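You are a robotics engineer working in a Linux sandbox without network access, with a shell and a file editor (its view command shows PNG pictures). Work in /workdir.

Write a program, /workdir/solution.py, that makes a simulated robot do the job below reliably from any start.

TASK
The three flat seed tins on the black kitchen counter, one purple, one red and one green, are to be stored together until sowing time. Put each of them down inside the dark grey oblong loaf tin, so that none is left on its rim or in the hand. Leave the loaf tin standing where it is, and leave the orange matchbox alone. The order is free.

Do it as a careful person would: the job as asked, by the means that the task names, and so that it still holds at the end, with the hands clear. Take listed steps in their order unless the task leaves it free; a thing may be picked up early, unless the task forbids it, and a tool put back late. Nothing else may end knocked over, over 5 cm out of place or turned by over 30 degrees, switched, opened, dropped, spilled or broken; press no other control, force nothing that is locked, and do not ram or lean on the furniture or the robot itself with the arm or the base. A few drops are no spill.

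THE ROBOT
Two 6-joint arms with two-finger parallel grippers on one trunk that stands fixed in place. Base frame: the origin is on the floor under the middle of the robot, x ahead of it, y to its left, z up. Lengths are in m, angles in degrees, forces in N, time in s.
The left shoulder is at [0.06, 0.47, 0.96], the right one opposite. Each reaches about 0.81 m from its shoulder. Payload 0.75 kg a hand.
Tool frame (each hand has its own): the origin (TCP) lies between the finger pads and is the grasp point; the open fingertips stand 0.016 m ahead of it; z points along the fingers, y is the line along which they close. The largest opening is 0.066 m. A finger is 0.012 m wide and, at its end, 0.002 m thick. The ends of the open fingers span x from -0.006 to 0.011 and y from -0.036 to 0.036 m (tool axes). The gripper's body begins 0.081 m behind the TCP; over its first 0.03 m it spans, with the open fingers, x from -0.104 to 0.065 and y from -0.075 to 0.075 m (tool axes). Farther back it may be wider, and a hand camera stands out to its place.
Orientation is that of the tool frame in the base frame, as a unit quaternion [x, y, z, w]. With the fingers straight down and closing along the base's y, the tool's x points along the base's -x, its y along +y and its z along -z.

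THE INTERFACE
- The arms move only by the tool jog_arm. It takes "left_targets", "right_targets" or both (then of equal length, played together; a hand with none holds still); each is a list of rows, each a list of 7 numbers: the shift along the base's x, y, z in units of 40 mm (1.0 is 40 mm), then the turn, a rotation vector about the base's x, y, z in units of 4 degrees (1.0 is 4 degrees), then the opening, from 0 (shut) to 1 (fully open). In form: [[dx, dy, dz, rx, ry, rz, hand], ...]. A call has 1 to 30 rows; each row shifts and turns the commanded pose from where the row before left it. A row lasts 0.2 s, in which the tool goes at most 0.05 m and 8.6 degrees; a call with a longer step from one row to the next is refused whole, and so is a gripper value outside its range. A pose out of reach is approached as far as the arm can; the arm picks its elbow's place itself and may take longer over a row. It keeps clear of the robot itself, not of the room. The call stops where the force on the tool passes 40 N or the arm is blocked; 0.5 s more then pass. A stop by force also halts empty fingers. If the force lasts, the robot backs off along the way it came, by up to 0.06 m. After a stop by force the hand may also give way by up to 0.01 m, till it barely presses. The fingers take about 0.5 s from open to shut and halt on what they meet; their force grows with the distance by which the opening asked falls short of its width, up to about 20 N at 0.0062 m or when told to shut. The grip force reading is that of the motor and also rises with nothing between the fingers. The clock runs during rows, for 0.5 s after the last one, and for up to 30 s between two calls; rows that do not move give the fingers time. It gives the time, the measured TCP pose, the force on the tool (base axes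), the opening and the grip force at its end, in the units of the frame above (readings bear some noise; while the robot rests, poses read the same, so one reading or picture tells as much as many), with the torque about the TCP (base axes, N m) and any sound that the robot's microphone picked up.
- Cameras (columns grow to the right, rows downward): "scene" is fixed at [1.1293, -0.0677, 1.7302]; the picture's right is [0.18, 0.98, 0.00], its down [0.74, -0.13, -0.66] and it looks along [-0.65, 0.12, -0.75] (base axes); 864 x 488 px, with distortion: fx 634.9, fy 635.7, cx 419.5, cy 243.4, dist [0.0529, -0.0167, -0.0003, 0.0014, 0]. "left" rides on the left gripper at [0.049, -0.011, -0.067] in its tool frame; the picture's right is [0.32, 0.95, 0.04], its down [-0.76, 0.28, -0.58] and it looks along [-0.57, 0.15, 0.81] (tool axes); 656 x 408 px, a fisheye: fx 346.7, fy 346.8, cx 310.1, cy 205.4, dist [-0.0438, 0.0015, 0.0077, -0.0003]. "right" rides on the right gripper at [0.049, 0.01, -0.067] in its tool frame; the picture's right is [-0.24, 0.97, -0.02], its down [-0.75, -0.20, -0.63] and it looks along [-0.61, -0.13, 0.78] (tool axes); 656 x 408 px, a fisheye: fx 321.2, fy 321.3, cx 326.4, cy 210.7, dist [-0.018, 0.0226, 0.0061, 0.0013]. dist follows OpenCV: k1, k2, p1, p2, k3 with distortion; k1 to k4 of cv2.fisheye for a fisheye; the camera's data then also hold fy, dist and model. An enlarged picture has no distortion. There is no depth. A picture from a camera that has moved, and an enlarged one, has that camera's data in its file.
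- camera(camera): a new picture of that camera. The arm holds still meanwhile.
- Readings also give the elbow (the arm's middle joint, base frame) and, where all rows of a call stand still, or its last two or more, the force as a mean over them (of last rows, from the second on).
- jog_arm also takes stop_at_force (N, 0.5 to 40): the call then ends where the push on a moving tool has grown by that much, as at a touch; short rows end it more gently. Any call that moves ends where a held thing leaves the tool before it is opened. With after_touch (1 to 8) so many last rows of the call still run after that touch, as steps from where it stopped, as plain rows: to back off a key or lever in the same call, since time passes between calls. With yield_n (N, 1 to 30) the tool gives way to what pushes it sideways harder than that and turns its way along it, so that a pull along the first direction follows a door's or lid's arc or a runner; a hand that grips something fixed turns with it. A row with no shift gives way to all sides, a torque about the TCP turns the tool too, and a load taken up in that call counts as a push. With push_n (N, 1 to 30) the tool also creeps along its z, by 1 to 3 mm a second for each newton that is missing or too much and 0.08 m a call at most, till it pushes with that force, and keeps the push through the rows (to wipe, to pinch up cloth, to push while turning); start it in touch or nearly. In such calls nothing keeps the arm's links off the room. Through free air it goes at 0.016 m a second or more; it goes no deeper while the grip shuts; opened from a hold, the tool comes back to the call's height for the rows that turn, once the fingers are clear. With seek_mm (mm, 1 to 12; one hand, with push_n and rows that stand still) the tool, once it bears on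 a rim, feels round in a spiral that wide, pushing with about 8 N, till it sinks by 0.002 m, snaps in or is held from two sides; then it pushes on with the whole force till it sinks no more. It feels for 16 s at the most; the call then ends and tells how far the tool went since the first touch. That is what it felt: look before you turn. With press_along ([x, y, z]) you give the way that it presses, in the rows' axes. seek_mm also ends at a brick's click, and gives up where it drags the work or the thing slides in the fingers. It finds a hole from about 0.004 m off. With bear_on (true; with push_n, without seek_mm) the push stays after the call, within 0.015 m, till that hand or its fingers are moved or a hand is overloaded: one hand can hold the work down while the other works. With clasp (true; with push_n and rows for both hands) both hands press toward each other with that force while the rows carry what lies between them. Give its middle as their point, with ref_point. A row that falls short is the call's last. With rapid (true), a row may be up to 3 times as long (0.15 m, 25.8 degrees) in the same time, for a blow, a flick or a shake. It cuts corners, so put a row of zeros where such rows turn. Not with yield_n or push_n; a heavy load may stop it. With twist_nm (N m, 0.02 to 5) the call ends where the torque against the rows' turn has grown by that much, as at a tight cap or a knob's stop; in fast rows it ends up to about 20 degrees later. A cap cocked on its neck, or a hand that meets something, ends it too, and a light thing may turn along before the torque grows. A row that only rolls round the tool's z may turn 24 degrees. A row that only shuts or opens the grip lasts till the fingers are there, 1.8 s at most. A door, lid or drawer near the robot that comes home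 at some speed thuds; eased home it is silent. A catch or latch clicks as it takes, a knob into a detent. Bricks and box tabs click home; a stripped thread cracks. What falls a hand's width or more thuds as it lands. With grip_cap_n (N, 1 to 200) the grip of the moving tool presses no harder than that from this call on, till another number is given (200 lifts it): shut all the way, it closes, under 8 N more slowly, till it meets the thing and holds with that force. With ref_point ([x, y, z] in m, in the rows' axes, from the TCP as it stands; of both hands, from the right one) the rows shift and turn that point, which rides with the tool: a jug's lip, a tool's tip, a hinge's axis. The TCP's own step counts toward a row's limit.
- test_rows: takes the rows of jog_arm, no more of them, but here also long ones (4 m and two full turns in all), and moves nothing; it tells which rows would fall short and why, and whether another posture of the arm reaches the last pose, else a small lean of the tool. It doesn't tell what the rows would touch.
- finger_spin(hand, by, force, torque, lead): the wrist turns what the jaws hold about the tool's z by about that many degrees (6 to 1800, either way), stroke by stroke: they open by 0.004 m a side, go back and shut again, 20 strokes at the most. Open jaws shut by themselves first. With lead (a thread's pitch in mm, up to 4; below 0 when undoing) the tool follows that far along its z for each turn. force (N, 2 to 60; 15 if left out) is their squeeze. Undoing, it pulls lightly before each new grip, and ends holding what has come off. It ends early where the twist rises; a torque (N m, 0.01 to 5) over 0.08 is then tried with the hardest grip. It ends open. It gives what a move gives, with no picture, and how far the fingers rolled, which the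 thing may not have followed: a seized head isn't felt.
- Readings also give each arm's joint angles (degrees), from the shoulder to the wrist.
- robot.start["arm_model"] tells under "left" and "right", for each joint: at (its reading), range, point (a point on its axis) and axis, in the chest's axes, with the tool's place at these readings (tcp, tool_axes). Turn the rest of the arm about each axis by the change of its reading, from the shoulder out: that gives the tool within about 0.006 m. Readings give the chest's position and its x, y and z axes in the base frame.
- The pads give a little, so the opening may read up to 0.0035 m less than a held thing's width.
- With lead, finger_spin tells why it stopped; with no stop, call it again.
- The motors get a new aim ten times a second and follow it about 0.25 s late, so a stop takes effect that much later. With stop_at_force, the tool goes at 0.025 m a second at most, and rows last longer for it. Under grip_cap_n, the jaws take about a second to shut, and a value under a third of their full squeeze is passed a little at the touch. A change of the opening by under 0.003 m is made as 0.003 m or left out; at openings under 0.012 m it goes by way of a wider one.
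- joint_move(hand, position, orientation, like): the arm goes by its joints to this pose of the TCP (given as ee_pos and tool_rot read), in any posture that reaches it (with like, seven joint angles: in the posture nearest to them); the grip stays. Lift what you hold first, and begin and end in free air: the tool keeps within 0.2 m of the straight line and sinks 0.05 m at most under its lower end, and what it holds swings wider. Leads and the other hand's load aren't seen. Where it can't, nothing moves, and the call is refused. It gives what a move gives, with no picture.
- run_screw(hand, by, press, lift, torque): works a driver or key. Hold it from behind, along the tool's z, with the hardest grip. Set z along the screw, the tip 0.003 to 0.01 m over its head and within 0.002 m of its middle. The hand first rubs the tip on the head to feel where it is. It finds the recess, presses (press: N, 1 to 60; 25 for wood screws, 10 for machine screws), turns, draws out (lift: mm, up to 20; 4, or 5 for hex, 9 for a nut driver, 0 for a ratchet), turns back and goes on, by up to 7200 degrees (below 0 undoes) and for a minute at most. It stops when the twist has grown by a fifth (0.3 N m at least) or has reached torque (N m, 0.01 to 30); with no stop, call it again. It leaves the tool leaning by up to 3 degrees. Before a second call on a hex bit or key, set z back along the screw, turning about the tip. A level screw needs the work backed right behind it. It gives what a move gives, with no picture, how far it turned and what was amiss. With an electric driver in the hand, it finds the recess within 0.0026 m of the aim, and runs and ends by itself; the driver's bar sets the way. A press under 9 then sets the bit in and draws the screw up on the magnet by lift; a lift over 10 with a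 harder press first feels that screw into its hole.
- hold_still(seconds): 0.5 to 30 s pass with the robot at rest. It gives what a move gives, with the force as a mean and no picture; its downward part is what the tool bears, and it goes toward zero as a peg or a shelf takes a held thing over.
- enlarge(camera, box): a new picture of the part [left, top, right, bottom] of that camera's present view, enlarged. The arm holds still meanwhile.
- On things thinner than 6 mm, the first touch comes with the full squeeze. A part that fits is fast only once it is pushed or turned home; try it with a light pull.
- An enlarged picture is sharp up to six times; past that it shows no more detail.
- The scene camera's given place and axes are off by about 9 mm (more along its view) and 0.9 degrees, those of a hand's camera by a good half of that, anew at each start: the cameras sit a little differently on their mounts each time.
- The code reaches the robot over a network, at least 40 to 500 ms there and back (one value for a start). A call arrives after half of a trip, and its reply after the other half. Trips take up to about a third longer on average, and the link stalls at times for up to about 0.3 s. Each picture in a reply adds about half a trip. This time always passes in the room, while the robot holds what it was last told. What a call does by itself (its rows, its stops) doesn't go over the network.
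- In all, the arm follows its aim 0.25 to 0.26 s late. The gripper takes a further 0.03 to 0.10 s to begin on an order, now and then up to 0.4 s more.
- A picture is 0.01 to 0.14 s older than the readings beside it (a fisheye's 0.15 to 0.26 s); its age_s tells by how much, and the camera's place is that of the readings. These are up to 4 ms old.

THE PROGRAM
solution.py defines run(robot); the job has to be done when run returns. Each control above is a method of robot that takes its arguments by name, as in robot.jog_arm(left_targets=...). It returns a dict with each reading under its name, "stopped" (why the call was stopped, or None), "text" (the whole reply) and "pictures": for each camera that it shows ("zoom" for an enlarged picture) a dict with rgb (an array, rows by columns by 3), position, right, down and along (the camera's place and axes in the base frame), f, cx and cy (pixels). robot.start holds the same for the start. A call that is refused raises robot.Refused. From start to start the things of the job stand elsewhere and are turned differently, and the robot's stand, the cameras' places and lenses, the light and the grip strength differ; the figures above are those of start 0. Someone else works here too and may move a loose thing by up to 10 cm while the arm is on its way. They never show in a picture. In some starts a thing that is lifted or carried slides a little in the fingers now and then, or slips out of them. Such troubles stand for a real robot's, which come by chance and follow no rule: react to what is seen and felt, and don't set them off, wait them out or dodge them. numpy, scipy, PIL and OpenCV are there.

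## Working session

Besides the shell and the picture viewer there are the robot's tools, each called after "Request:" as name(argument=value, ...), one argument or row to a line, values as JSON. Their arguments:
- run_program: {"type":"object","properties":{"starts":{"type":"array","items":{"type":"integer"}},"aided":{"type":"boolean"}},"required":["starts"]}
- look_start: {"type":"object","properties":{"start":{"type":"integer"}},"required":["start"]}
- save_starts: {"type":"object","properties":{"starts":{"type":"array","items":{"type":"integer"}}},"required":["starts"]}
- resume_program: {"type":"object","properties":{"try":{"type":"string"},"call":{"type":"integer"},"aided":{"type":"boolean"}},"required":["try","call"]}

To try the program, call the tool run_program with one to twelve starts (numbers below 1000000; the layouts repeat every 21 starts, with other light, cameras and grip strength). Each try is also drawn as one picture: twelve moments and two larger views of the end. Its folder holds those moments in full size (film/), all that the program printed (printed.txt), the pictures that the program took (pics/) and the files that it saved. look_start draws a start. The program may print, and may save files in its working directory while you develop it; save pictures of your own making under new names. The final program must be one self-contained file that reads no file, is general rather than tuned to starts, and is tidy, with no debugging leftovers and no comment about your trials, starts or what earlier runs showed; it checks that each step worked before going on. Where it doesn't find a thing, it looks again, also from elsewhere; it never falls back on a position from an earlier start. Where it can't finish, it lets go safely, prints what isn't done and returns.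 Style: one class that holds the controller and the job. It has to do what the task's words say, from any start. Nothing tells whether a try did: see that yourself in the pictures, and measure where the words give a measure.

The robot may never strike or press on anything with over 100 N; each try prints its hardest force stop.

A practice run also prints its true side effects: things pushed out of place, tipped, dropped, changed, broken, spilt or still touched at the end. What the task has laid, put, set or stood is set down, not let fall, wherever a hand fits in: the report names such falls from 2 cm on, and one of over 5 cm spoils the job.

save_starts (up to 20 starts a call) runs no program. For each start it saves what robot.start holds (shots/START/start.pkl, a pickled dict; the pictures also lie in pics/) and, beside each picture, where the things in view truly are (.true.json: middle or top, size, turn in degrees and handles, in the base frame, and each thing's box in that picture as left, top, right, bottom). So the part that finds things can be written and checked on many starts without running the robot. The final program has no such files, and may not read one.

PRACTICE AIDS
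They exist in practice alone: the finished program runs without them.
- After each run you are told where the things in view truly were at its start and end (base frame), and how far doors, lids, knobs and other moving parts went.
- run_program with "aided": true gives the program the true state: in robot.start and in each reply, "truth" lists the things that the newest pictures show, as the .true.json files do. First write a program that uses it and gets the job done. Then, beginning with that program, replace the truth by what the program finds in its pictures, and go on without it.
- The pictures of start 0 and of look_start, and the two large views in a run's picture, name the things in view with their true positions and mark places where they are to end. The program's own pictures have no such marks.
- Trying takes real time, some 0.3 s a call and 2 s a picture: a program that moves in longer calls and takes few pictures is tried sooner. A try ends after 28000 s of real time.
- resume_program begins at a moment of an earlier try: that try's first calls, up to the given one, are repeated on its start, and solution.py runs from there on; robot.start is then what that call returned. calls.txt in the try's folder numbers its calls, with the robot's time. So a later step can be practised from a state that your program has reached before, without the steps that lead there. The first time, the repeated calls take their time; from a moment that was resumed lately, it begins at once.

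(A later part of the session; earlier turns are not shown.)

Request:
run_program(
  starts=[21,25,26,27,30,32,33,34,38,39],
  aided=true,
)

```text
start 21: the program ran to its end; ended at 334 s after 135 calls; force stops 0; side effects: none; picture: runs/017_start21/film.png
truly, at the start (base frame, m): seed tin middle [0.451, -0.245, 0.915], turned 68.0 degrees; loaf tin top [0.619, -0.074, 0.911], turned 168.0 degrees; seed tin middle [0.66, -0.239, 0.915], turned -21.0 degrees; seed tin middle [0.575, 0.086, 0.915], turned -63.0 degrees; loaf tin middle [0.619, -0.074, 0.944], turned 168.0 degrees
truly, at the end (base frame, m): seed tin middle [0.659, -0.081, 0.92], turned 152.0 degrees; loaf tin top [0.619, -0.074, 0.911], turned 168.0 degrees; seed tin middle [0.567, -0.058, 0.92], turned -15.0 degrees; seed tin middle [0.565, -0.052, 0.937], turned -14.0 degrees; mug middle [0.68, 0.552, 0.951], turned 130.0 degrees
Done: all three seed tins lie inside the loaf tin.
P ok R ok G slide G G stop(stopped in row 11 (right hand): the held thing left the tool; the commanded pose is now th) NOPICK G ok | calls 135 looks 52 clock 333.6 cpu 38

start 25: the program ran to its end; ended at 242 s after 108 calls; force stops 0; side effects: none; picture: runs/017_start25/film.png
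truly, at the start (base frame, m): seed tin middle [0.398, -0.108, 0.914], turned -179.0 degrees; loaf tin top [0.598, 0.004, 0.909], turned 177.0 degrees; seed tin middle [0.618, -0.105, 0.914], turned -97.0 degrees; seed tin middle [0.486, 0.177, 0.914], turned 77.0 degrees; loaf tin middle [0.598, 0.004, 0.941], turned 177.0 degrees
truly, at the end (base frame, m): seed tin middle [0.594, 0.005, 0.937], turned 159.0 degrees; loaf tin top [0.598, 0.004, 0.909], turned 177.0 degrees; seed tin middle [0.574, 0.005, 0.956], turned -35.0 degrees; seed tin middle [0.61, 0.005, 0.919], turned 10.0 degrees
Done: all three seed tins lie inside the loaf tin.
G ok P ok R slide R refound red 47 @30 ok | calls 108 looks 43 clock 241.6 cpu 32

start 26: the program ran to its end; ended at 191 s after 102 calls; force stops 0; side effects: none; picture: runs/017_start26/film.png
truly, at the start (base frame, m): seed tin middle [0.435, -0.168, 0.926], turned 158.0 degrees; loaf tin top [0.568, -0.029, 0.92], turned -178.0 degrees; seed tin middle [0.61, -0.156, 0.926], turned -141.0 degrees; seed tin middle [0.509, 0.106, 0.926], turned 141.0 degrees; loaf tin middle [0.568, -0.029, 0.949], turned -178.0 degrees; peninsula top drawer middle [0.541, -0.198, 0.79], slid to 0.0743 (shut 0.0, open 0.41)
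truly, at the end (base frame, m): seed tin middle [0.623, -0.031, 0.929], turned 164.0 degrees; loaf tin top [0.567, -0.028, 0.92], turned -178.0 degrees; seed tin middle [0.51, -0.022, 0.929], turned -6.0 degrees; seed tin middle [0.509, -0.044, 0.949], turned -178.0 degrees
truly, parts that move: peninsula top drawer slides from 0 (shut) to 410 (open) mm: 74.3 at the start, 74.3 to 74.3 on the way, 74.3 at the end
Done: all three seed tins lie inside the loaf tin.
P ok R slide refound red 58 @16 R ok G ok | calls 102 looks 43 clock 191.0 cpu 32

start 27: the program ran to its end; ended at 362 s after 175 calls; force stops 0; side effects: none; picture: runs/017_start27/film.png
truly, at the start (base frame, m): seed tin middle [0.449, -0.133, 0.926], turned -89.0 degrees; loaf tin top [0.58, -0.017, 0.92], turned 176.0 degrees; seed tin middle [0.575, -0.156, 0.926], turned -149.0 degrees; seed tin middle [0.522, 0.106, 0.926], turned -101.0 degrees; loaf tin middle [0.58, -0.017, 0.949], turned 176.0 degrees
truly, at the end (base frame, m): seed tin middle [0.646, -0.022, 0.929], turned -21.0 degrees; loaf tin top [0.58, -0.017, 0.92], turned 176.0 degrees; seed tin middle [0.535, -0.014, 0.948], turned -12.0 degrees; seed tin middle [0.555, -0.015, 0.929], turned -168.0 degrees
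truly, parts that move: peninsula second drawer slides from 0 (shut) to 410 (open) mm: 0 at the start, 0 to 0 on the way, 0 at the end
Done: all three seed tins lie inside the loaf tin.
P stop(stopped in row 8 (right hand): the held thing left the tool; the commanded pose is now the) NOPICK P ok R slide refound red 51 @21 R stop(stopped in row 10 (right hand): the held thing left the tool; the commanded pose is now th) NOPICK R stop(stopped in row 9 (right hand): the held thing left the tool; the commanded pose is now the) NOPICK G ok R stop(stopped in row 12 (right hand): the held thing left the tool; the commanded pose is now th) NOPICK R ok | calls 175 looks 64 clock 361.4 cpu 52

start 30: the program ran to its end; ended at 174 s after 92 calls; force stops 0; side effects: none; picture: runs/017_start30/film.png
truly, at the start (base frame, m): seed tin middle [0.474, -0.179, 0.922], turned -175.0 degrees; loaf tin top [0.624, -0.021, 0.917], turned 175.0 degrees; seed tin middle [0.58, -0.18, 0.922], turned 17.0 degrees; seed tin middle [0.57, 0.129, 0.922], turned -51.0 degrees; loaf tin middle [0.624, -0.021, 0.947], turned 175.0 degrees
truly, at the end (base frame, m): seed tin middle [0.592, -0.015, 0.926], turned -19.0 degrees; loaf tin top [0.626, -0.02, 0.917], turned 172.0 degrees; seed tin middle [0.602, -0.015, 0.944], turned -21.0 degrees; seed tin middle [0.579, -0.012, 0.961], turned -127.0 degrees
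truly, parts that move: peninsula second drawer slides from 0 (shut) to 410 (open) mm: 0 at the start, 0 to 0 on the way, 0 at the end
Done: all three seed tins lie inside the loaf tin.
P ok R ok G ok | calls 92 looks 41 clock 173.3 cpu 22

start 32: the program ran to its end; ended at 215 s after 103 calls; force stops 4, the hardest at 40 N; side effects: none; picture: runs/017_start32/film.png
truly, at the start (base frame, m): seed tin middle [0.538, -0.188, 0.928], turned -74.0 degrees; loaf tin top [0.557, 0.083, 0.922], turned -170.0 degrees; seed tin middle [0.567, -0.069, 0.928], turned 177.0 degrees; seed tin middle [0.521, 0.197, 0.928], turned -92.0 degrees; loaf tin middle [0.557, 0.083, 0.951], turned -170.0 degrees
truly, at the end (base frame, m): seed tin middle [0.494, 0.077, 0.949], turned -51.0 degrees; loaf tin top [0.555, 0.083, 0.922], turned -171.0 degrees; seed tin middle [0.489, 0.08, 0.967], turned 128.0 degrees; seed tin middle [0.501, 0.065, 0.931], turned -171.0 degrees; mug middle [0.561, 0.763, 0.963], turned 136.0 degrees
Done: all three seed tins lie inside the loaf tin.
G ok P ok stop(force) stop(force) R ok stop(force) stop(force) | calls 103 looks 40 clock 214.4 cpu 28

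start 33: the program ran to its end; ended at 437 s after 156 calls; force stops 3, the hardest at 40 N; side effects: none; picture: runs/017_start33/film.png
truly, at the start (base frame, m): seed tin middle [0.396, -0.284, 0.918], turned -172.0 degrees; loaf tin top [0.515, -0.041, 0.913], turned -180.0 degrees; seed tin middle [0.558, -0.157, 0.918], turned -103.0 degrees; seed tin middle [0.493, 0.082, 0.918], turned 159.0 degrees; loaf tin middle [0.515, -0.041, 0.945], turned -180.0 degrees; mug middle [0.566, 0.654, 0.953], turned 141.0 degrees
truly, at the end (base frame, m): seed tin middle [0.563, -0.035, 0.922], turned -4.0 degrees; loaf tin top [0.514, -0.041, 0.913], turned -180.0 degrees; seed tin middle [0.606, -0.166, 0.918], turned -96.0 degrees; seed tin middle [0.474, -0.044, 0.922], turned 179.0 degrees; mug middle [0.566, 0.654, 0.953], turned 141.0 degrees
truly, parts that move: peninsula second drawer slides from 0 (shut) to 410 (open) mm: 43.2 at the start, 43.2 to 43.2 on the way, 43.2 at the end
Not done: these seed tins were not seen inside the loaf tin: red.
P ok stop(force) stop(force) R slide R slide R slide G ok R slide R slide R slide R slide R slide R slide R slide refound red 41 @56 | calls 156 looks 58 clock 436.2 cpu 109

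start 34: the program ran to its end; ended at 172 s after 92 calls; force stops 0; side effects: none; picture: runs/017_start34/film.png
truly, at the start (base frame, m): seed tin middle [0.444, -0.214, 0.915], turned 115.0 degrees; loaf tin top [0.54, 0.061, 0.91], turned -178.0 degrees; seed tin middle [0.549, -0.069, 0.915], turned -44.0 degrees; seed tin middle [0.506, 0.205, 0.915], turned -11.0 degrees; loaf tin middle [0.54, 0.061, 0.943], turned -178.0 degrees
truly, at the end (base frame, m): seed tin middle [0.495, 0.067, 0.936], turned 174.0 degrees; loaf tin top [0.536, 0.063, 0.91], turned -179.0 degrees; seed tin middle [0.473, 0.064, 0.953], turned -57.0 degrees; seed tin middle [0.478, 0.069, 0.919], turned -1.0 degrees
truly, parts that move: peninsula top drawer slides from 0 (shut) to 410 (open) mm: 71.7 at the start, 71.7 to 71.7 on the way, 71.7 at the end
Done: all three seed tins lie inside the loaf tin.
G ok P ok R ok | calls 92 looks 40 clock 171.4 cpu 21

start 38: the program ran to its end; ended at 311 s after 135 calls; force stops 0; side effects: none; picture: runs/017_start38/film.png
truly, at the start (base frame, m): seed tin middle [0.424, -0.182, 0.928], turned 49.0 degrees; loaf tin top [0.512, 0.059, 0.923], turned 177.0 degrees; seed tin middle [0.544, -0.066, 0.928], turned 69.0 degrees; seed tin middle [0.48, 0.206, 0.928], turned -86.0 degrees; loaf tin middle [0.512, 0.059, 0.952], turned 177.0 degrees
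truly, at the end (base frame, m): seed tin middle [0.47, 0.062, 0.932], turned 173.0 degrees; loaf tin top [0.509, 0.059, 0.923], turned 177.0 degrees; seed tin middle [0.46, 0.069, 0.95], turned 173.0 degrees; seed tin middle [0.579, 0.056, 0.932], turned -171.0 degrees; mug middle [0.598, 0.518, 0.963], turned 143.0 degrees
Done: all three seed tins lie inside the loaf tin.
G stop(stopped in row 7 (left hand): the held thing left the tool; the commanded pose is now the ) NOPICK G ok P ok R slide refound red 28 @34 R slide refound red 39 @37 R ok | calls 135 looks 51 clock 311.1 cpu 47

start 39: the program ran to its end; ended at 247 s after 123 calls; force stops 1, the hardest at 40 N; side effects: none; picture: runs/017_start39/film.png
truly, at the start (base frame, m): seed tin middle [0.434, -0.124, 0.924], turned -50.0 degrees; loaf tin top [0.602, 0.013, 0.919], turned 177.0 degrees; seed tin middle [0.591, -0.156, 0.924], turned -28.0 degrees; seed tin middle [0.499, 0.155, 0.924], turned -177.0 degrees; loaf tin middle [0.602, 0.013, 0.949], turned 177.0 degrees
truly, at the end (base frame, m): seed tin middle [0.531, 0.001, 0.94], turned -89.0 degrees; loaf tin top [0.602, 0.012, 0.919], turned 177.0 degrees; seed tin middle [0.528, 0.019, 0.957], turned -91.0 degrees; seed tin middle [0.573, 0.016, 0.928], turned -170.0 degrees
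truly, parts that move: peninsula second drawer slides from 0 (shut) to 410 (open) mm: 0 at the start, 0 to 0 on the way, 0 at the end
Done: all three seed tins lie inside the loaf tin.
G ok stop(force) P stop(None) ok refound purple 22 @29 R stop(stopped in row 12 (right hand): the held thing left the tool; the commanded pose is now th) NOPICK R ok | calls 123 looks 49 clock 246.8 cpu 29
```

```bash
cd /workdir && cat runs/017_start33/log.txt | head -200
```

```text
 look 0 #3 scene  ['green', 'loaf', 'purple', 'red'] L/92/0.98/1 FIND/p/81/0.94/0 FIND/r/56/1.0/0 FIND/g/73/0.82/1 t1.6
STORE purple
   move #4 r z 120 e_tool -0.5 -1.4 0.3 dz -0.7 q [ 16  26  70  25 102  33] F -16.9 -6.8 -5.6 gap 66.0 
  mount right -2.5 1.4 2.8 True
 look 1 #5 right  ['purple'] p/75/1.0/1 p/32/0.72/0 L/0/0.0/0 t0.4
      err loaf 3.2 -6.6 4.5 -0.2 size -3.6 -1.5 -1.9 | p -0.6 0.9 0.2 tilt 0 0 | tin 56.0 75.7 18.4
  grip left -0.4 40.0 8.6 -4.4 -12.0 cost 2576 onward [17. 17. 18. 28. 16. 11. 11.]
  grip right -0.5 28.0 -0.0 0.3 -0.0 cost 1 onward [4. 2. 4. 6. 2. 0. 2.]
   move #6 r z 120 e_tool 0.2 -0.1 -0.9 dz 0.9 q [ 45  29  64 -22 102 -58] F 15.2 15.6 5.7 gap 66.0 
   move #7 r z 76 e_tool -1.7 0.5 -1.2 dz 0.3 q [ 45  30  71 -21  95 -55] F 2.9 3.5 6.6 gap 66.0 
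 look 2 #8 right  ['purple'] p/67/0.98/0 p/67/0.99/0 L/0/0.0/0 t0.1
      err loaf 2.5 -8.2 3.5 -0.2 size -3.1 -1.3 -1.9 | p -0.9 0.4 0.2 tilt 0 0 | tin 56.1 75.8 18.4
   move #9 r z 39 e_tool -0.1 0.1 -0.7 dz 0.6 q [ 43  30  80 -22  87 -54] F 13.7 14.4 1.1 gap 66.0 
 look 3 #10 right  ['purple'] p/75/1.0/1 p/73/1.0/1 L/0/0.0/0 t0.1
      err loaf 2.3 -8.1 4.5 -0.2 size -3.9 -1.7 -1.9 | p -0.6 1.1 0.2 tilt 0 0 | tin 55.8 75.5 18.5
   move #11 r z 16 e_tool -0.3 0.7 0.6 dz -0.6 q [ 42  30  84 -23  82 -53] F 3.5 4.2 6.5 gap 66.0 
 look 4 #12 right  ['purple'] p/66/1.0/1 p/66/1.0/1 L/0/0.0/0 t0.1
      err loaf 1.7 -8.0 4.1 -0.2 size -3.6 -1.5 -1.9 | p -0.8 0.8 0.2 tilt 0 0 | tin 55.8 75.7 18.5
   fingers #13 0.0 -> 54.7 33.0 tin 55.8 75.7 18.5
   move #14 r z 145 e_tool -0.7 -0.4 1.2 dz -1.4 q [ 42  25  66 -23 103 -62] F -2.5 0.0 -9.7 gap 54.7 
pick True
 look 5 #15 right  ['purple'] p/53/1.0/0 p/54/0.99/0 L/0/0.0/0 t0.1
      err loaf 1.5 -7.9 3.7 -0.2 size -3.4 -1.4 -1.9 | p -1.3 0.4 -0.3 tilt 0 0 | tin 55.8 75.8 18.5
 look 6 #16 scene zoom ['green', 'loaf', 'purple', 'red'] L/91/1.0/1 g/74/0.97/0 g/72/0.99/0 r/57/1.0/1 r/58/1.0/1 p/28/1.0/1 t0.2
      err loaf -1.2 -5.8 2.4 -0.3 size -3.4 -1.3 -1.8 | p -0.2 2.6 -0.6 tilt 0 0 | r 0.0 -0.6 0.3 tilt 0 0 | g 2.4 -0.9 0.3 tilt 0 0 | tin 55.9 75.9 18.6
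  put 5.4 -48.9 175.3 28.3 7.7 cost 3 tin z 17 held 4.8 -0.0 9.6 pitch 28
   move #18 r z 145 e_tool -0.4 0.7 -2.4 dz 1.8 q [ 35  53  24  19  66 126] F -26.5 -18.6 -10.8 gap 54.7 
 look 7 #19 right  ['green', 'loaf', 'purple', 'red'] p/43/0.52/0 p/56/0.89/0 r/49/1.0/1 r/44/1.0/0 g/45/1.0/1 g/47/1.0/1 L/30/0.97/0 t0.2
      err loaf -1.0 -4.5 2.3 -0.3 size -3.9 -1.6 -0.7 | p 1.4 -0.8 -1.5 tilt 17 17 | r -0.7 -0.5 0.2 tilt 0 0 | g 1.4 -1.3 0.2 tilt 0 0 | tin 56.0 76.0 18.5
 look 8 #20 scene zoom ['green', 'loaf', 'purple', 'red'] L/72/1.0/0 p/35/0.91/1 p/38/1.0/1 g/74/0.96/0 g/73/0.99/0 r/57/1.0/0 r/57/1.0/0 t0.2
      err loaf -1.3 -3.6 2.3 -0.4 size -3.4 -1.4 -0.9 | p 0.5 -0.9 -1.0 tilt 17 17 | r -0.4 -0.3 0.3 tilt 0 0 | g 1.4 -1.0 0.3 tilt 0 0 | tin 55.9 76.0 18.6
  put 6.2 -48.6 175.4 28.3 7.7 cost 3 tin z 17 held 4.8 -0.1 9.7 pitch 28
   move #21 r z 74 e_tool 0.4 0.0 -1.9 dz 1.8 q [ 35  60  22  19  69 123] F -29.1 -20.2 -8.4 gap 54.7 
 look 9 #22 right  ['loaf', 'purple'] p/56/1.0/0 p/54/1.0/0 L/30/0.97/1 t0.2
      err loaf -1.9 -3.6 2.0 -0.4 size -3.0 -1.4 -1.0 | p 0.2 -0.1 -0.6 tilt 10 11 | tin 56.0 76.1 18.6
 look 10 #23 scene zoom ['green', 'loaf', 'purple', 'red'] L/70/0.97/0 p/32/1.0/0 p/33/1.0/0 g/74/0.97/0 g/73/0.97/0 r/31/1.0/0 r/31/1.0/0 t0.2
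      err loaf -2.2 -3.4 2.0 -0.4 size -2.9 -1.3 -1.0 | p 0.4 -0.3 -0.6 tilt 10 11 | r -0.4 -0.2 0.3 tilt 0 0 | g 1.4 -0.8 0.3 tilt 0 0 | tin 55.9 76.0 18.7
  put 6.2 -48.6 175.4 28.3 7.8 cost 3 tin z 17 held 4.7 -0.1 9.7 pitch 28
   move #24 r z 38 e_tool -3.2 -0.8 2.1 dz -3.4 q [ 35  63  23  19  69 122] F -7.7 -5.1 2.3 gap 54.7 
 look 11 #25 right  ['purple'] p/55/1.0/0 p/54/1.0/0 L/0/0.0/0 t0.1
      err loaf -2.2 -3.4 2.0 -0.4 size -2.9 -1.3 -1.0 | p 0.6 -0.5 -0.2 tilt 8 8 | tin 55.9 76.0 18.7
  put 6.2 -48.7 175.4 28.3 7.8 cost 3 tin z 17 held 4.7 -0.1 9.7 pitch 28
   move #26 r z 24 e_tool 1.1 2.8 -1.5 dz 2.2 q [ 35  65  22  19  68 122] F -19.0 -13.8 -1.8 gap 54.7 
   move #27 r z 24 e_tool -0.7 0.2 -0.4 dz -0.0 q [ 35  64  22  19  69 122] F 22.5 16.5 0.2 gap 54.7 
  !! 28 jog_arm stopped in row 2 (right hand): the force on the tool passed its limit at 40 N (the readings are from after the stop); the commanded pose is now the measured one []
   fingers #29 61.7 -> 61.9 0.1 tin 55.9 76.0 18.7
put True
  !! 30 jog_arm stopped in row 5 (right hand): the force on the tool passed its limit at 40 N (the readings are from after the stop); the commanded pose is now the measured one []
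   move #31 r z 121 e_tool -44.5 -18.2 63.3 dz -79.5 q [ 35  63  23  19  69 122] F 12.1 7.9 2.1 gap 61.9 STOPPED
stop(force)
   move #32 r z 121 e_tool -2.9 -0.3 3.8 dz -4.7 q [ 35  57  22  18  68 124] F -2.3 -2.4 -10.0 gap 61.9 
  !! 33 jog_arm stopped in row 3 (right hand): the force on the tool passed its limit at 40 N (the readings are from after the stop); the commanded pose is now the measured one []
   move #34 r z 121 e_tool 5.2 2.6 4.6 dz 0.4 q [ 36  55  24  17  67 125] F 21.7 15.1 8.8 gap 65.8 STOPPED
stop(force)
   move #35 r z 121 e_tool 0.5 -0.6 1.0 dz -0.7 q [ 40  45  44   1  48 146] F 24.5 20.1 6.4 gap 65.8 
 look 12 #36 right  ['green', 'loaf', 'purple', 'red'] p/67/1.0/0 p/66/1.0/0 r/43/1.0/0 r/40/1.0/0 g/45/1.0/0 g/45/1.0/0 L/49/0.92/0 t0.2
      err loaf -1.9 -3.4 2.2 -0.3 size -3.0 -1.4 -0.8 | p -0.1 -0.3 -1.0 tilt 0 1 | r -0.7 -0.2 0.3 tilt 0 0 | g 0.7 -0.9 0.3 tilt 0 0 | tin 55.9 76.0 18.6
 look 13 #37 scene  ['green', 'loaf', 'purple', 'red'] L/65/1.0/0 p/71/0.77/1 p/73/0.81/1 g/74/0.85/0 g/74/0.85/0 r/56/1.0/0 r/55/1.0/0 t0.3
      err loaf -1.8 -3.4 2.1 -0.4 size -2.9 -1.4 -0.7 | p -0.6 -0.4 -0.1 tilt 0 0 | r -0.8 -0.2 0.4 tilt 0 0 | g 0.8 -0.7 0.4 tilt 0 0 | tin 55.9 75.9 18.8
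STORE red
   move #38 r z 121 e_tool 1.1 -1.3 0.7 dz -0.2 q [ 31  37  53   4  58 155] F 20.0 13.2 3.4 gap 65.8 
 look 14 #39 right  ['loaf', 'purple', 'red'] r/75/1.0/0 r/74/1.0/0 p/47/0.92/0 p/45/0.98/0 L/25/0.8/0 t0.1
      err loaf -1.9 -3.5 2.2 -0.4 size -2.9 -1.3 -0.6 | p -0.6 -0.4 -0.1 tilt 0 0 | r -0.8 -0.2 0.4 tilt 0 0 | tin 55.8 75.9 18.8
  grip left -0.5 40.0 -0.0 14.3 -12.0 cost 4932 onward [ 6.  6.  7. 15.  6.  4.  5.]
  grip right 0.6 4.8 -8.6 14.3 -9.8 cost 206 onward [4. 1. 0. 2. 0. 1. 3.]
  push right left 3.2 0.2 21.4 120.7 -3.0 -24.6 -7.9 -0.4 34.4 cost 167 expect -118.7 -6.1 -15.8
  push left left 2.3 -0.9 3.8 118.1 -73.2 -42.7 -28.6 0.7 3.7 cost 3999 expect 15.1 62.9 -82.0
  push right right 1.7 -0.2 -23.8 51.9 99.5 -8.2 13.0 -0.6 18.1 cost 23 expect 43.1 -19.9 17.6
slide
   move #41 r z 121 e_tool 1.1 -0.6 0.0 dz -0.0 q [ 36  41  43   2  79 -66] F -17.3 -13.8 -8.9 gap 65.8 
   move #42 r z 67 e_tool -1.3 0.9 0.9 dz -0.9 q [ 36  41  54   2  69 -66] F 1.5 -0.2 5.7 gap 65.8 
 look 15 #43 right  ['red'] r/47/0.98/0 r/43/1.0/0 L/0/0.0/0 t0.1
      err loaf -2.0 -3.3 2.0 -0.3 size -3.0 -1.4 -0.6 | r -0.8 -0.2 0.4 tilt 0 0 | tin 55.8 75.9 18.8
   fingers #44 4.0 -> 3.6 0.1 tin 55.8 75.9 18.8
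   move #45 r z 42 e_tool 0.2 -1.0 -1.4 dz 1.5 q [ 37  42  56   2  65 -65] F 4.3 3.0 7.8 gap 3.6 
   move #46 r z 22 e_tool -1.4 1.3 1.1 dz -1.1 q [ 37  43  59   2  61 -65] F 5.8 4.7 7.1 gap 3.6 
   move #47 r z 22 e_tool -0.5 0.1 -1.4 dz 1.4 q [ 30  47  51   4  65 -72] F -22.7 -12.0 -4.4 gap 3.6 
   move #48 r z 121 e_tool 0.3 0.0 0.2 dz -0.2 q [ 30  44  38   4  78 -71] F -4.3 -1.0 -10.4 gap 3.6 
 look 16 #49 scene  ['green', 'loaf', 'purple', 'red'] L/91/1.0/0 p/73/0.84/0 p/75/0.83/0 g/74/0.84/0 g/74/0.84/0 r/74/-0.46/0 r/28/0.77/0 t0.3
      err loaf -2.2 -3.2 2.1 -0.4 size -2.9 -1.4 -0.6 | p -0.7 -0.5 0.1 tilt 0 0 | r -46.6 8.8 0.5 tilt 0 0 | g 1.0 -0.7 0.4 tilt 0 0 | tin 55.8 75.8 18.9
STORE red
   move #50 r z 121 e_tool 0.4 0.3 -0.5 dz 0.7 q [  41   42   45  -27   73 -125] F 9.5 5.8 -2.3 gap 65.8 
 look 17 #51 right  ['loaf', 'red'] r/73/-0.31/1 r/20/0.72/0 L/38/1.0/0 t0.2
      err loaf -2.3 -3.1 2.0 -0.3 size -2.8 -1.3 -0.6 | r -46.3 8.7 0.5 tilt 0 0 | tin 55.8 75.9 18.9
  grip left -0.1 40.0 0.0 14.3 -12.0 cost 4923 onward [ 7.  6.  8. 15.  6.  3.  6.]
  grip right 0.1 6.2 -8.6 14.3 -7.7 cost 197 onward [4. 2. 0. 2. 0. 1. 4.]
  push right left 3.6 0.3 19.7 140.0 177.1 16.6 15.1 0.5 -34.4 cost 161 expect -139.0 -16.9 1.9
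  push left left 2.3 -1.1 9.6 118.2 88.7 32.5 23.7 0.2 -24.4 cost 3698 expect -4.7 58.6 -75.7
  push right right 1.4 -0.1 -23.5 51.8 -64.4 7.8 -11.3 -0.8 18.2 cost 23 expect 42.9 -18.9 18.6
slide
   move #53 r z 121 e_tool 1.5 1.2 -12.1 dz 12.2 q [33 42 39  7 84 96] F -9.8 -5.3 -8.3 gap 65.8 
   move #54 r z 65 e_tool -0.5 -0.4 1.6 dz -1.7 q [33 43 51  7 74 94] F 4.9 4.0 7.9 gap 65.8 
 look 18 #55 right  [] r/30/0.07/0 L/0/0.0/0 t0.1
      err loaf -2.3 -3.1 2.0 -0.3 size -2.8 -1.3 -0.6 | tin 55.8 75.9 18.9
   move #56 r z 121 e_tool -2.7 0.3 1.5 dz -1.8 q [33 44 38  7 85 95] F -24.4 -16.3 -10.5 gap 65.8 
 look 19 #57 scene  ['green', 'loaf', 'purple', 'red'] L/89/1.0/0 p/73/0.82/0 p/75/0.82/0 g/73/0.83/0 g/74/0.82/0 r/75/-0.46/0 r/31/0.76/0 t0.3
      err loaf -2.3 -3.0 2.0 -0.4 size -2.8 -1.4 -0.6 | p -0.7 -0.5 0.1 tilt 0 1 | r -46.1 8.7 0.5 tilt 0 0 | g 1.1 -0.6 0.5 tilt 0 0 | tin 55.8 75.8 18.9
STORE red
   move #58 r z 121 e_tool -1.5 -1.3 3.5 dz -3.9 q [ 25  42  46  24  69 112] F 27.4 13.3 6.7 gap 65.8 
 look 20 #59 right  ['loaf', 'purple', 'red'] r/55/-0.07/0 r/21/0.69/1 p/31/0.42/1 p/20/0.98/1 L/44/0.98/1 t0.2
      err loaf -2.3 -3.1 1.8 -0.3 size -2.7 -1.3 -0.6 | p -0.6 -0.4 0.1 tilt 0 1 | r -45.6 8.6 0.5 tilt 0 0 | tin 55.8 75.8 18.9
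  grip left -0.9 40.0 -0.0 14.3 -12.0 cost 4946 onward [ 7.  5.  7. 15.  6.  3.  5.]
  grip right 0.4 4.4 -8.6 14.3 -9.7 cost 206 onward [5. 3. 0. 2. 0. 1. 3.]
  push right left 3.7 0.4 21.8 106.7 -141.6 24.8 7.4 -0.8 34.4 cost 169 expect -104.7 -5.6 -15.2
  push left left 1.9 1.1 -14.0 15.0 90.1 33.4 31.6 -0.4 -7.9 cost 3740 expect 8.2 0.3 9.5
  push right right 1.2 -0.0 -25.0 49.7 34.7 -12.1 -7.1 -0.0 18.3 cost 23 expect 40.8 -19.2 17.7
slide
   move #60 r z 121 e_tool 0.3 0.0 -1.4 dz 1.3 q [34 41 41  8 84 -4] F -4.4 -2.7 -9.8 gap 65.8 
   move #61 r z 78 e_tool -0.8 0.1 0.5 dz -0.3 q [34 41 50  8 75 -5] F 5.9 4.2 8.0 gap 65.8 
 look 21 #62 right  [] r/26/-0.11/0 L/0/0.0/0 t0.1
      err loaf -2.3 -3.1 1.8 -0.3 size -2.7 -1.3 -0.6 | tin 55.8 75.8 18.9
   move #63 r z 121 e_tool -0.2 -0.2 -0.3 dz 0.3 q [34 42 41  8 84 -4] F -22.9 -15.5 -10.1 gap 65.8 
 look 22 #64 scene  ['green', 'loaf', 'purple', 'red'] L/88/1.0/0 p/73/0.87/0 p/75/0.86/0 g/74/0.83/0 g/74/0.84/0 r/74/-0.46/0 r/30/0.81/0 t0.3
      err loaf -2.2 -3.0 1.8 -0.3 size -2.6 -1.3 -0.7 | p -0.6 -0.4 0.1 tilt 0 1 | r -45.6 8.5 0.5 tilt 0 0 | g 1.1 -0.5 0.5 tilt 0 0 | tin 55.8 75.8 19.0
STORE green
   move #65 r z 249 e_tool -0.4 1.1 -0.3 dz 0.3 q [  0 -10  81   1 107  -3] F 4.5 2.1 -4.9 gap 65.8 
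   move #66 l z 121 e_tool 0.8 -0.2 -1.8 dz 1.9 q [-33  43  45 -29  75 -96] F -18.6 13.4 -8.2 gap 66.0 
  mount left -1.2 -2.0 -12.4 True
 look 23 #67 left  ['green', 'loaf'] g/77/1.0/0 g/66/0.77/0 L/37/0.86/3 t0.5
      err loaf -4.1 -0.0 0.3 -0.4 size -2.4 -1.2 -0.6 | g 0.9 -0.7 0.5 tilt 0 0 | tin 55.8 75.8 19.0
  grip left 0.1 -28.0 0.0 -2.0 0.1 cost 4 onward [ 5.  3.  5. 10.  4.  3.  6.]
  grip right 0.5 26.3 -8.6 -14.3 12.0 cost 571 onward [4. 1. 0. 2. 0. 1. 3.]
   move #69 l z 121 e_tool -0.4 1.9 -1.7 dz 1.8 q [-29  46  37 -31  83  80] F 2.6 -1.6 3.6 gap 66.0 
   move #70 l z 81 e_tool 0.6 -0.3 -1.5 dz 1.1 q [-29  50  39 -30  83  81] F -6.8 3.8 0.4 gap 66.0 
 look 24 #71 left  ['green'] g/57/0.99/3 g/53/1.0/1 L/0/0.0/0 t0.1
      err loaf -5.3 -0.3 0.2 -0.5 size -2.4 -1.2 -0.8 | g 1.1 -1.0 0.4 tilt 0 0 | tin 55.9 75.9 18.8
   move #72 l z 44 e_tool -0.6 1.2 -1.3 dz 1.4 q [-32  52  41 -28  78  80] F 5.3 -2.1 5.6 gap 66.0 
 look 25 #73 left  ['green'] g/65/1.0/2 g/62/1.0/2 L/0/0.0/0 t0.1
      err loaf -5.1 -0.2 0.7 -0.5 size -2.6 -1.3 -0.9 | g 1.1 -1.0 0.4 tilt 0 0 | tin 55.8 75.8 18.8
   move #74 l z 21 e_tool -2.4 0.6 -2.2 dz 3.1 q [-33  53  44 -29  74  81] F 4.3 -2.0 6.0 gap 66.0 
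 look 26 #75 left  ['green'] g/60/0.66/0 g/34/0.76/0 g/59/1.0/0 L/0/0.0/0 t0.1
      err loaf -4.9 -0.2 0.8 -0.5 size -2.8 -1.4 -0.9 | g 1.1 -1.0 0.3 tilt 0 0 | tin 55.8 75.8 18.7
   move #76 l z 21 e_tool -0.7 -1.4 0.7 dz -0.3 q [-33  53  45 -29  74  81] F -16.6 8.9 -0.3 gap 66.0 
 look 27 #77 left  ['green'] g/57/0.66/0 g/33/0.78/0 g/58/1.0/0 L/0/0.0/0 t0.1
      err loaf -4.9 -0.1 0.8 -0.5 size -2.8 -1.4 -0.9 | g 1.1 -1.0 0.3 tilt 0 0 | tin 55.8 75.8 18.7
   fingers #78 0.0 -> 55.0 33.4 tin 55.8 75.8 18.7
   move #79 l z 146 e_tool 2.2 0.6 3.9 dz -4.3 q [-33  44  38 -30  78  74] F -0.9 -0.7 -8.6 gap 55.0 
pick True
 look 28 #80 left  ['green', 'loaf'] g/39/0.35/1 g/49/0.89/1 L/33/0.91/1 t0.2
      err loaf -5.3 -0.1 0.6 -0.5 size -2.6 -1.3 -1.0 | g 2.4 -1.9 -0.5 tilt 8 9 | tin 55.8 75.8 18.6
 look 29 #81 scene zoom ['loaf', 'purple', 'red'] L/89/1.0/0 p/76/0.95/1 p/76/0.96/1 r/77/-0.4/0 r/31/0.72/0 t0.3
      err loaf -5.3 -0.1 0.6 -0.5 size -2.7 -1.3 -0.9 | p -0.3 -0.6 -0.2 tilt 0 1 | r -45.6 8.3 0.3 tilt 0 0 | tin 55.8 75.8 18.7
  put -3.4 39.0 -179.6 -28.4 2.7 cost 2 tin z 15 held 5.3 0.5 9.5 pitch -28
   move #82 l z 146 e_tool -0.3 1.6 -0.6 dz 0.9 q [-46  54  22 -19  66  42] F -13.0 14.5 -5.0 gap 55.0 
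 look 30 #83 left  ['green', 'loaf'] g/39/0.77/0 g/49/0.89/0 L/31/1.0/0 t0.2
      err loaf -5.3 -0.2 0.4 -0.5 size -2.5 -1.2 -0.9 | g 1.0 -0.0 -1.1 tilt 14 13 | tin 55.9 75.9 18.6
 look 31 #84 scene zoom ['green', 'loaf', 'purple', 'red'] L/60/1.0/0 g/28/0.82/0 g/32/0.7/2 p/75/0.94/0 p/76/0.94/0 r/78/-0.37/0 r/32/0.71/0 t0.3
      err loaf -5.5 -0.2 0.6 -0.5 size -2.5 -1.3 -0.9 | p -0.1 -0.7 -0.2 tilt 0 1 | r -45.4 8.2 0.3 tilt 0 0 | g 0.7 -0.1 -1.1 tilt 14 13 | tin 55.9 75.9 18.6
  put -3.2 39.2 -179.6 -28.3 2.7 cost 2 tin z 15 held 5.3 0.4 9.5 pitch -28
   move #85 l z 76 e_tool -1.9 0.8 -2.9 dz 3.5 q [-46  60  22 -19  68  44] F -16.1 16.9 -4.8 gap 55.0 
 look 32 #86 left  ['green', 'purple'] g/52/0.85/0 g/49/0.94/0 p/26/0.62/0 p/26/1.0/5 L/0/0.0/0 t0.2
      err loaf -5.4 -0.3 0.5 -0.5 size -2.5 -1.2 -0.9 | p 4.6 -3.5 1.4 tilt 0 15 | g -0.4 -0.7 -1.7 tilt 7 7 | tin 55.9 75.9 18.6
 look 33 #87 scene zoom ['loaf', 'purple', 'red'] L/62/1.0/0 p/74/0.79/1 p/68/0.78/1 r/76/-0.4/0 r/33/0.72/0 t0.3
      err loaf -5.6 -0.4 0.3 -0.5 size -2.5 -1.2 -1.0 | p 2.1 -0.1 3.0 tilt 0 16 | r -45.1 8.0 0.3 tilt 0 0 | tin 55.9 75.9 18.6
  put -3.2 39.2 -179.8 -28.3 2.6 cost 2 tin z 15 held 5.3 0.4 9.4 pitch -28
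   move #88 l z 41 e_tool -2.1 -0.5 -1.2 dz 2.1 q [-46  63  22 -19  68  45] F -22.7 23.9 -5.9 gap 55.0 
 look 34 #89 left  [] L/0/0.0/0 t0.1
      err loaf -5.6 -0.4 0.3 -0.5 size -2.5 -1.2 -1.0 | tin 55.9 75.9 18.6
  put -3.1 39.2 -179.7 -28.3 2.6 cost 2 tin z 15 held 5.3 0.4 9.4 pitch -28
   move #90 l z 26 e_tool -3.6 0.4 -1.7 dz 3.2 q [-46  64  22 -19  67  46] F 5.3 -6.4 6.1 gap 55.0 
   move #91 l z 26 e_tool 0.6 -1.5 1.2 dz -1.4 q [-46  64  22 -19  68  46] F -23.2 23.5 -5.7 gap 55.0 
   fingers #92 62.0 -> 62.2 0.6 tin 55.9 75.9 18.6
put True
   move #93 l z 121 e_tool -0.9 1.4 0.2 dz 0.5 q [-46  56  21 -19  67  43] F 18.1 -19.2 3.4 gap 61.9 
   move #94 l z 121 e_tool 2.3 1.1 -1.5 dz 2.8 q [-53  46  40   9  51 137] F 18.5 -24.3 5.8 gap 66.0 
 look 35 #95 left  ['green', 'loaf', 'purple'] g/50/0.98/0 g/48/0.98/0 p/45/0.86/3 p/43/0.84/2 L/48/0.98/1 t0.2
      err loaf -5.4 -0.7 -0.1 -0.6 size -2.8 -1.3 -0.9 | p 0.4 -0.3 1.9 tilt 0 16 | g 2.2 1.5 1.1 tilt 0 1 | tin 55.9 75.9 18.5
 look 36 #96 scene  ['green', 'loaf', 'purple', 'red'] L/71/1.0/1 p/73/0.77/0 p/77/0.81/0 r/75/-0.44/0 r/29/0.88/0 g/65/0.73/2 g/66/0.72/1 t0.3
      err loaf -4.4 -0.9 -0.2 -0.6 size -2.8 -1.3 -1.0 | p 0.3 -0.4 1.5 tilt 0 16 | r -46.0 8.3 0.3 tilt 0 0 | g 2.1 1.5 2.5 tilt 0 4 | tin 55.8 75.8 18.5
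STORE red
   move #98 l z 251 e_tool -0.4 -0.7 0.1 dz -0.1 q [  1 -11  83  -1 105   1] F 0.6 -1.4 -8.7 gap 66.0 
   move #99 r z 121 e_tool -1.2 -0.3 -0.7 dz -0.1 q [23 42 46 27 68 99] F -22.2 -11.5 -6.2 gap 65.8 
 look 37 #100 right  ['green', 'loaf', 'purple', 'red'] r/74/-0.28/1 r/25/0.83/3 p/27/0.36/4 p/27/0.96/3 g/22/0.95/5 g/21/0.99/4 L/40/0.85/1 t0.2
      err loaf -4.6 -1.0 -0.6 -0.4 size -2.6 -1.2 -1.1 | p -2.6 5.6 1.3 tilt 0 9 | r -44.7 8.4 0.3 tilt 0 0 | g 1.6 1.4 1.8 tilt 0 3 | tin 55.8 75.9 18.5
  grip left -0.2 40.0 -0.0 14.3 -8.5 cost 4578 onward [2. 2. 6. 9. 4. 2. 2.]
  grip right 0.6 -3.2 -8.6 -12.5 -12.0 cost 233 onward [1. 0. 0. 2. 0. 0. 3.]
  push right left 3.8 0.5 22.6 130.4 22.6 -29.2 -10.9 -0.4 34.4 cost 161 expect -128.3 -23.2 -0.3
  push left left 1.4 1.1 23.2 15.5 90.5 30.9 29.8 -0.3 -10.0 cost 3321 expect 13.0 6.2 4.3
  push right right 1.5 -0.0 -24.9 49.7 -40.1 4.8 -13.6 -0.2 18.5 cost 23 expect 41.7 -20.1 15.3
slide
   move #101 r z 121 e_tool -0.7 0.1 0.4 dz -0.4 q [32 43 38 10 84 70] F -23.2 -14.1 -11.7 gap 65.8 
   move #102 r z 73 e_tool 0.2 0.0 0.6 dz -0.6 q [32 44 47 10 76 69] F 7.9 3.7 7.3 gap 65.8 
 look 38 #103 right  ['purple', 'red'] r/66/-0.21/1 r/30/0.71/4 p/44/0.69/1 p/41/0.84/1 L/0/0.0/0 t0.2
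      err loaf -4.2 -1.1 -0.6 -0.4 size -2.7 -1.2 -1.2 | p -2.8 5.9 1.7 tilt 0 13 | r -44.6 8.3 0.3 tilt 0 0 | tin 55.8 75.9 18.5
   fingers #104 4.0 -> 3.4 0.1 tin 55.8 75.9 18.5
   move #105 r z 40 e_tool -0.9 0.6 -1.1 dz 1.1 q [33 45 51 10 71 68] F 3.8 0.9 6.0 gap 3.4 
   move #106 r z 20 e_tool 0.5 0.9 -0.9 dz 1.1 q [33 45 54 10 68 68] F 4.3 2.4 6.7 gap 3.4 
   move #107 r z 20 e_tool 1.0 0.8 -2.3 dz 2.5 q [27 50 45 11 73 63] F -24.3 -11.3 -3.1 gap 3.4 
   move #108 r z 121 e_tool -1.7 -1.5 3.6 dz -4.0 q [27 44 39 11 78 65] F -3.7 -0.5 -11.2 gap 3.4 
 look 39 #109 scene  ['green', 'loaf', 'purple', 'red'] L/89/1.0/0 p/72/0.33/2 p/62/0.49/3 p/72/0.82/3 p/62/0.85/2 r/78/-0.43/0 r/30/0.75/0 g/70/0.65/0 g/75/0.7/0 t0.3
      err loaf -3.9 -1.0 -0.5 -0.5 size -2.7 -1.2 -1.2 | p -1.1 -0.7 -0.2 tilt 0 6 | r -46.7 8.1 0.3 tilt 0 0 | g 1.5 1.5 1.9 tilt 0 3 | tin 55.8 75.8 18.5
STORE red
   move #110 r z 121 e_tool -2.4 0.2 3.5 dz -4.2 q [ 23  43  45  26  69 101] F 27.2 12.7 7.3 gap 66.0 
 look 40 #111 right  ['green', 'loaf', 'purple', 'red'] r/72/-0.27/1 r/24/0.76/2 p/26/0.29/9 p/26/0.96/2 g/20/0.94/4 g/22/0.98/4 L/40/0.82/1 t0.2
      err loaf -4.1 -1.0 -0.7 -0.5 size -2.7 -1.2 -1.3 | p -1.8 6.6 1.6 tilt 0 5 | r -45.8 8.0 0.3 tilt 0 0 | g 1.2 1.4 1.5 tilt 0 2 | tin 55.8 75.8 18.4
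  grip left -0.1 39.6 -1.2 14.3 -9.9 cost 4662 onward [1. 2. 4. 8. 4. 2. 1.]
  grip right -0.4 0.5 8.6 -11.6 11.5 cost 202 onward [2. 1. 0. 1. 0. 1. 2.]
  push right left 3.9 0.3 20.8 136.5 99.7 -29.3 12.2 -0.8 34.1 cost 161 expect -135.0 -20.9 -0.0
  push left left 1.3 1.0 26.0 15.0 91.3 32.7 29.9 0.0 -22.1 cost 3438 expect 12.8 6.3 3.5
  push right right 1.7 0.0 -24.5 48.9 -131.1 11.0 3.2 -0.9 18.7 cost 23 expect 40.6 -17.7 17.5
```

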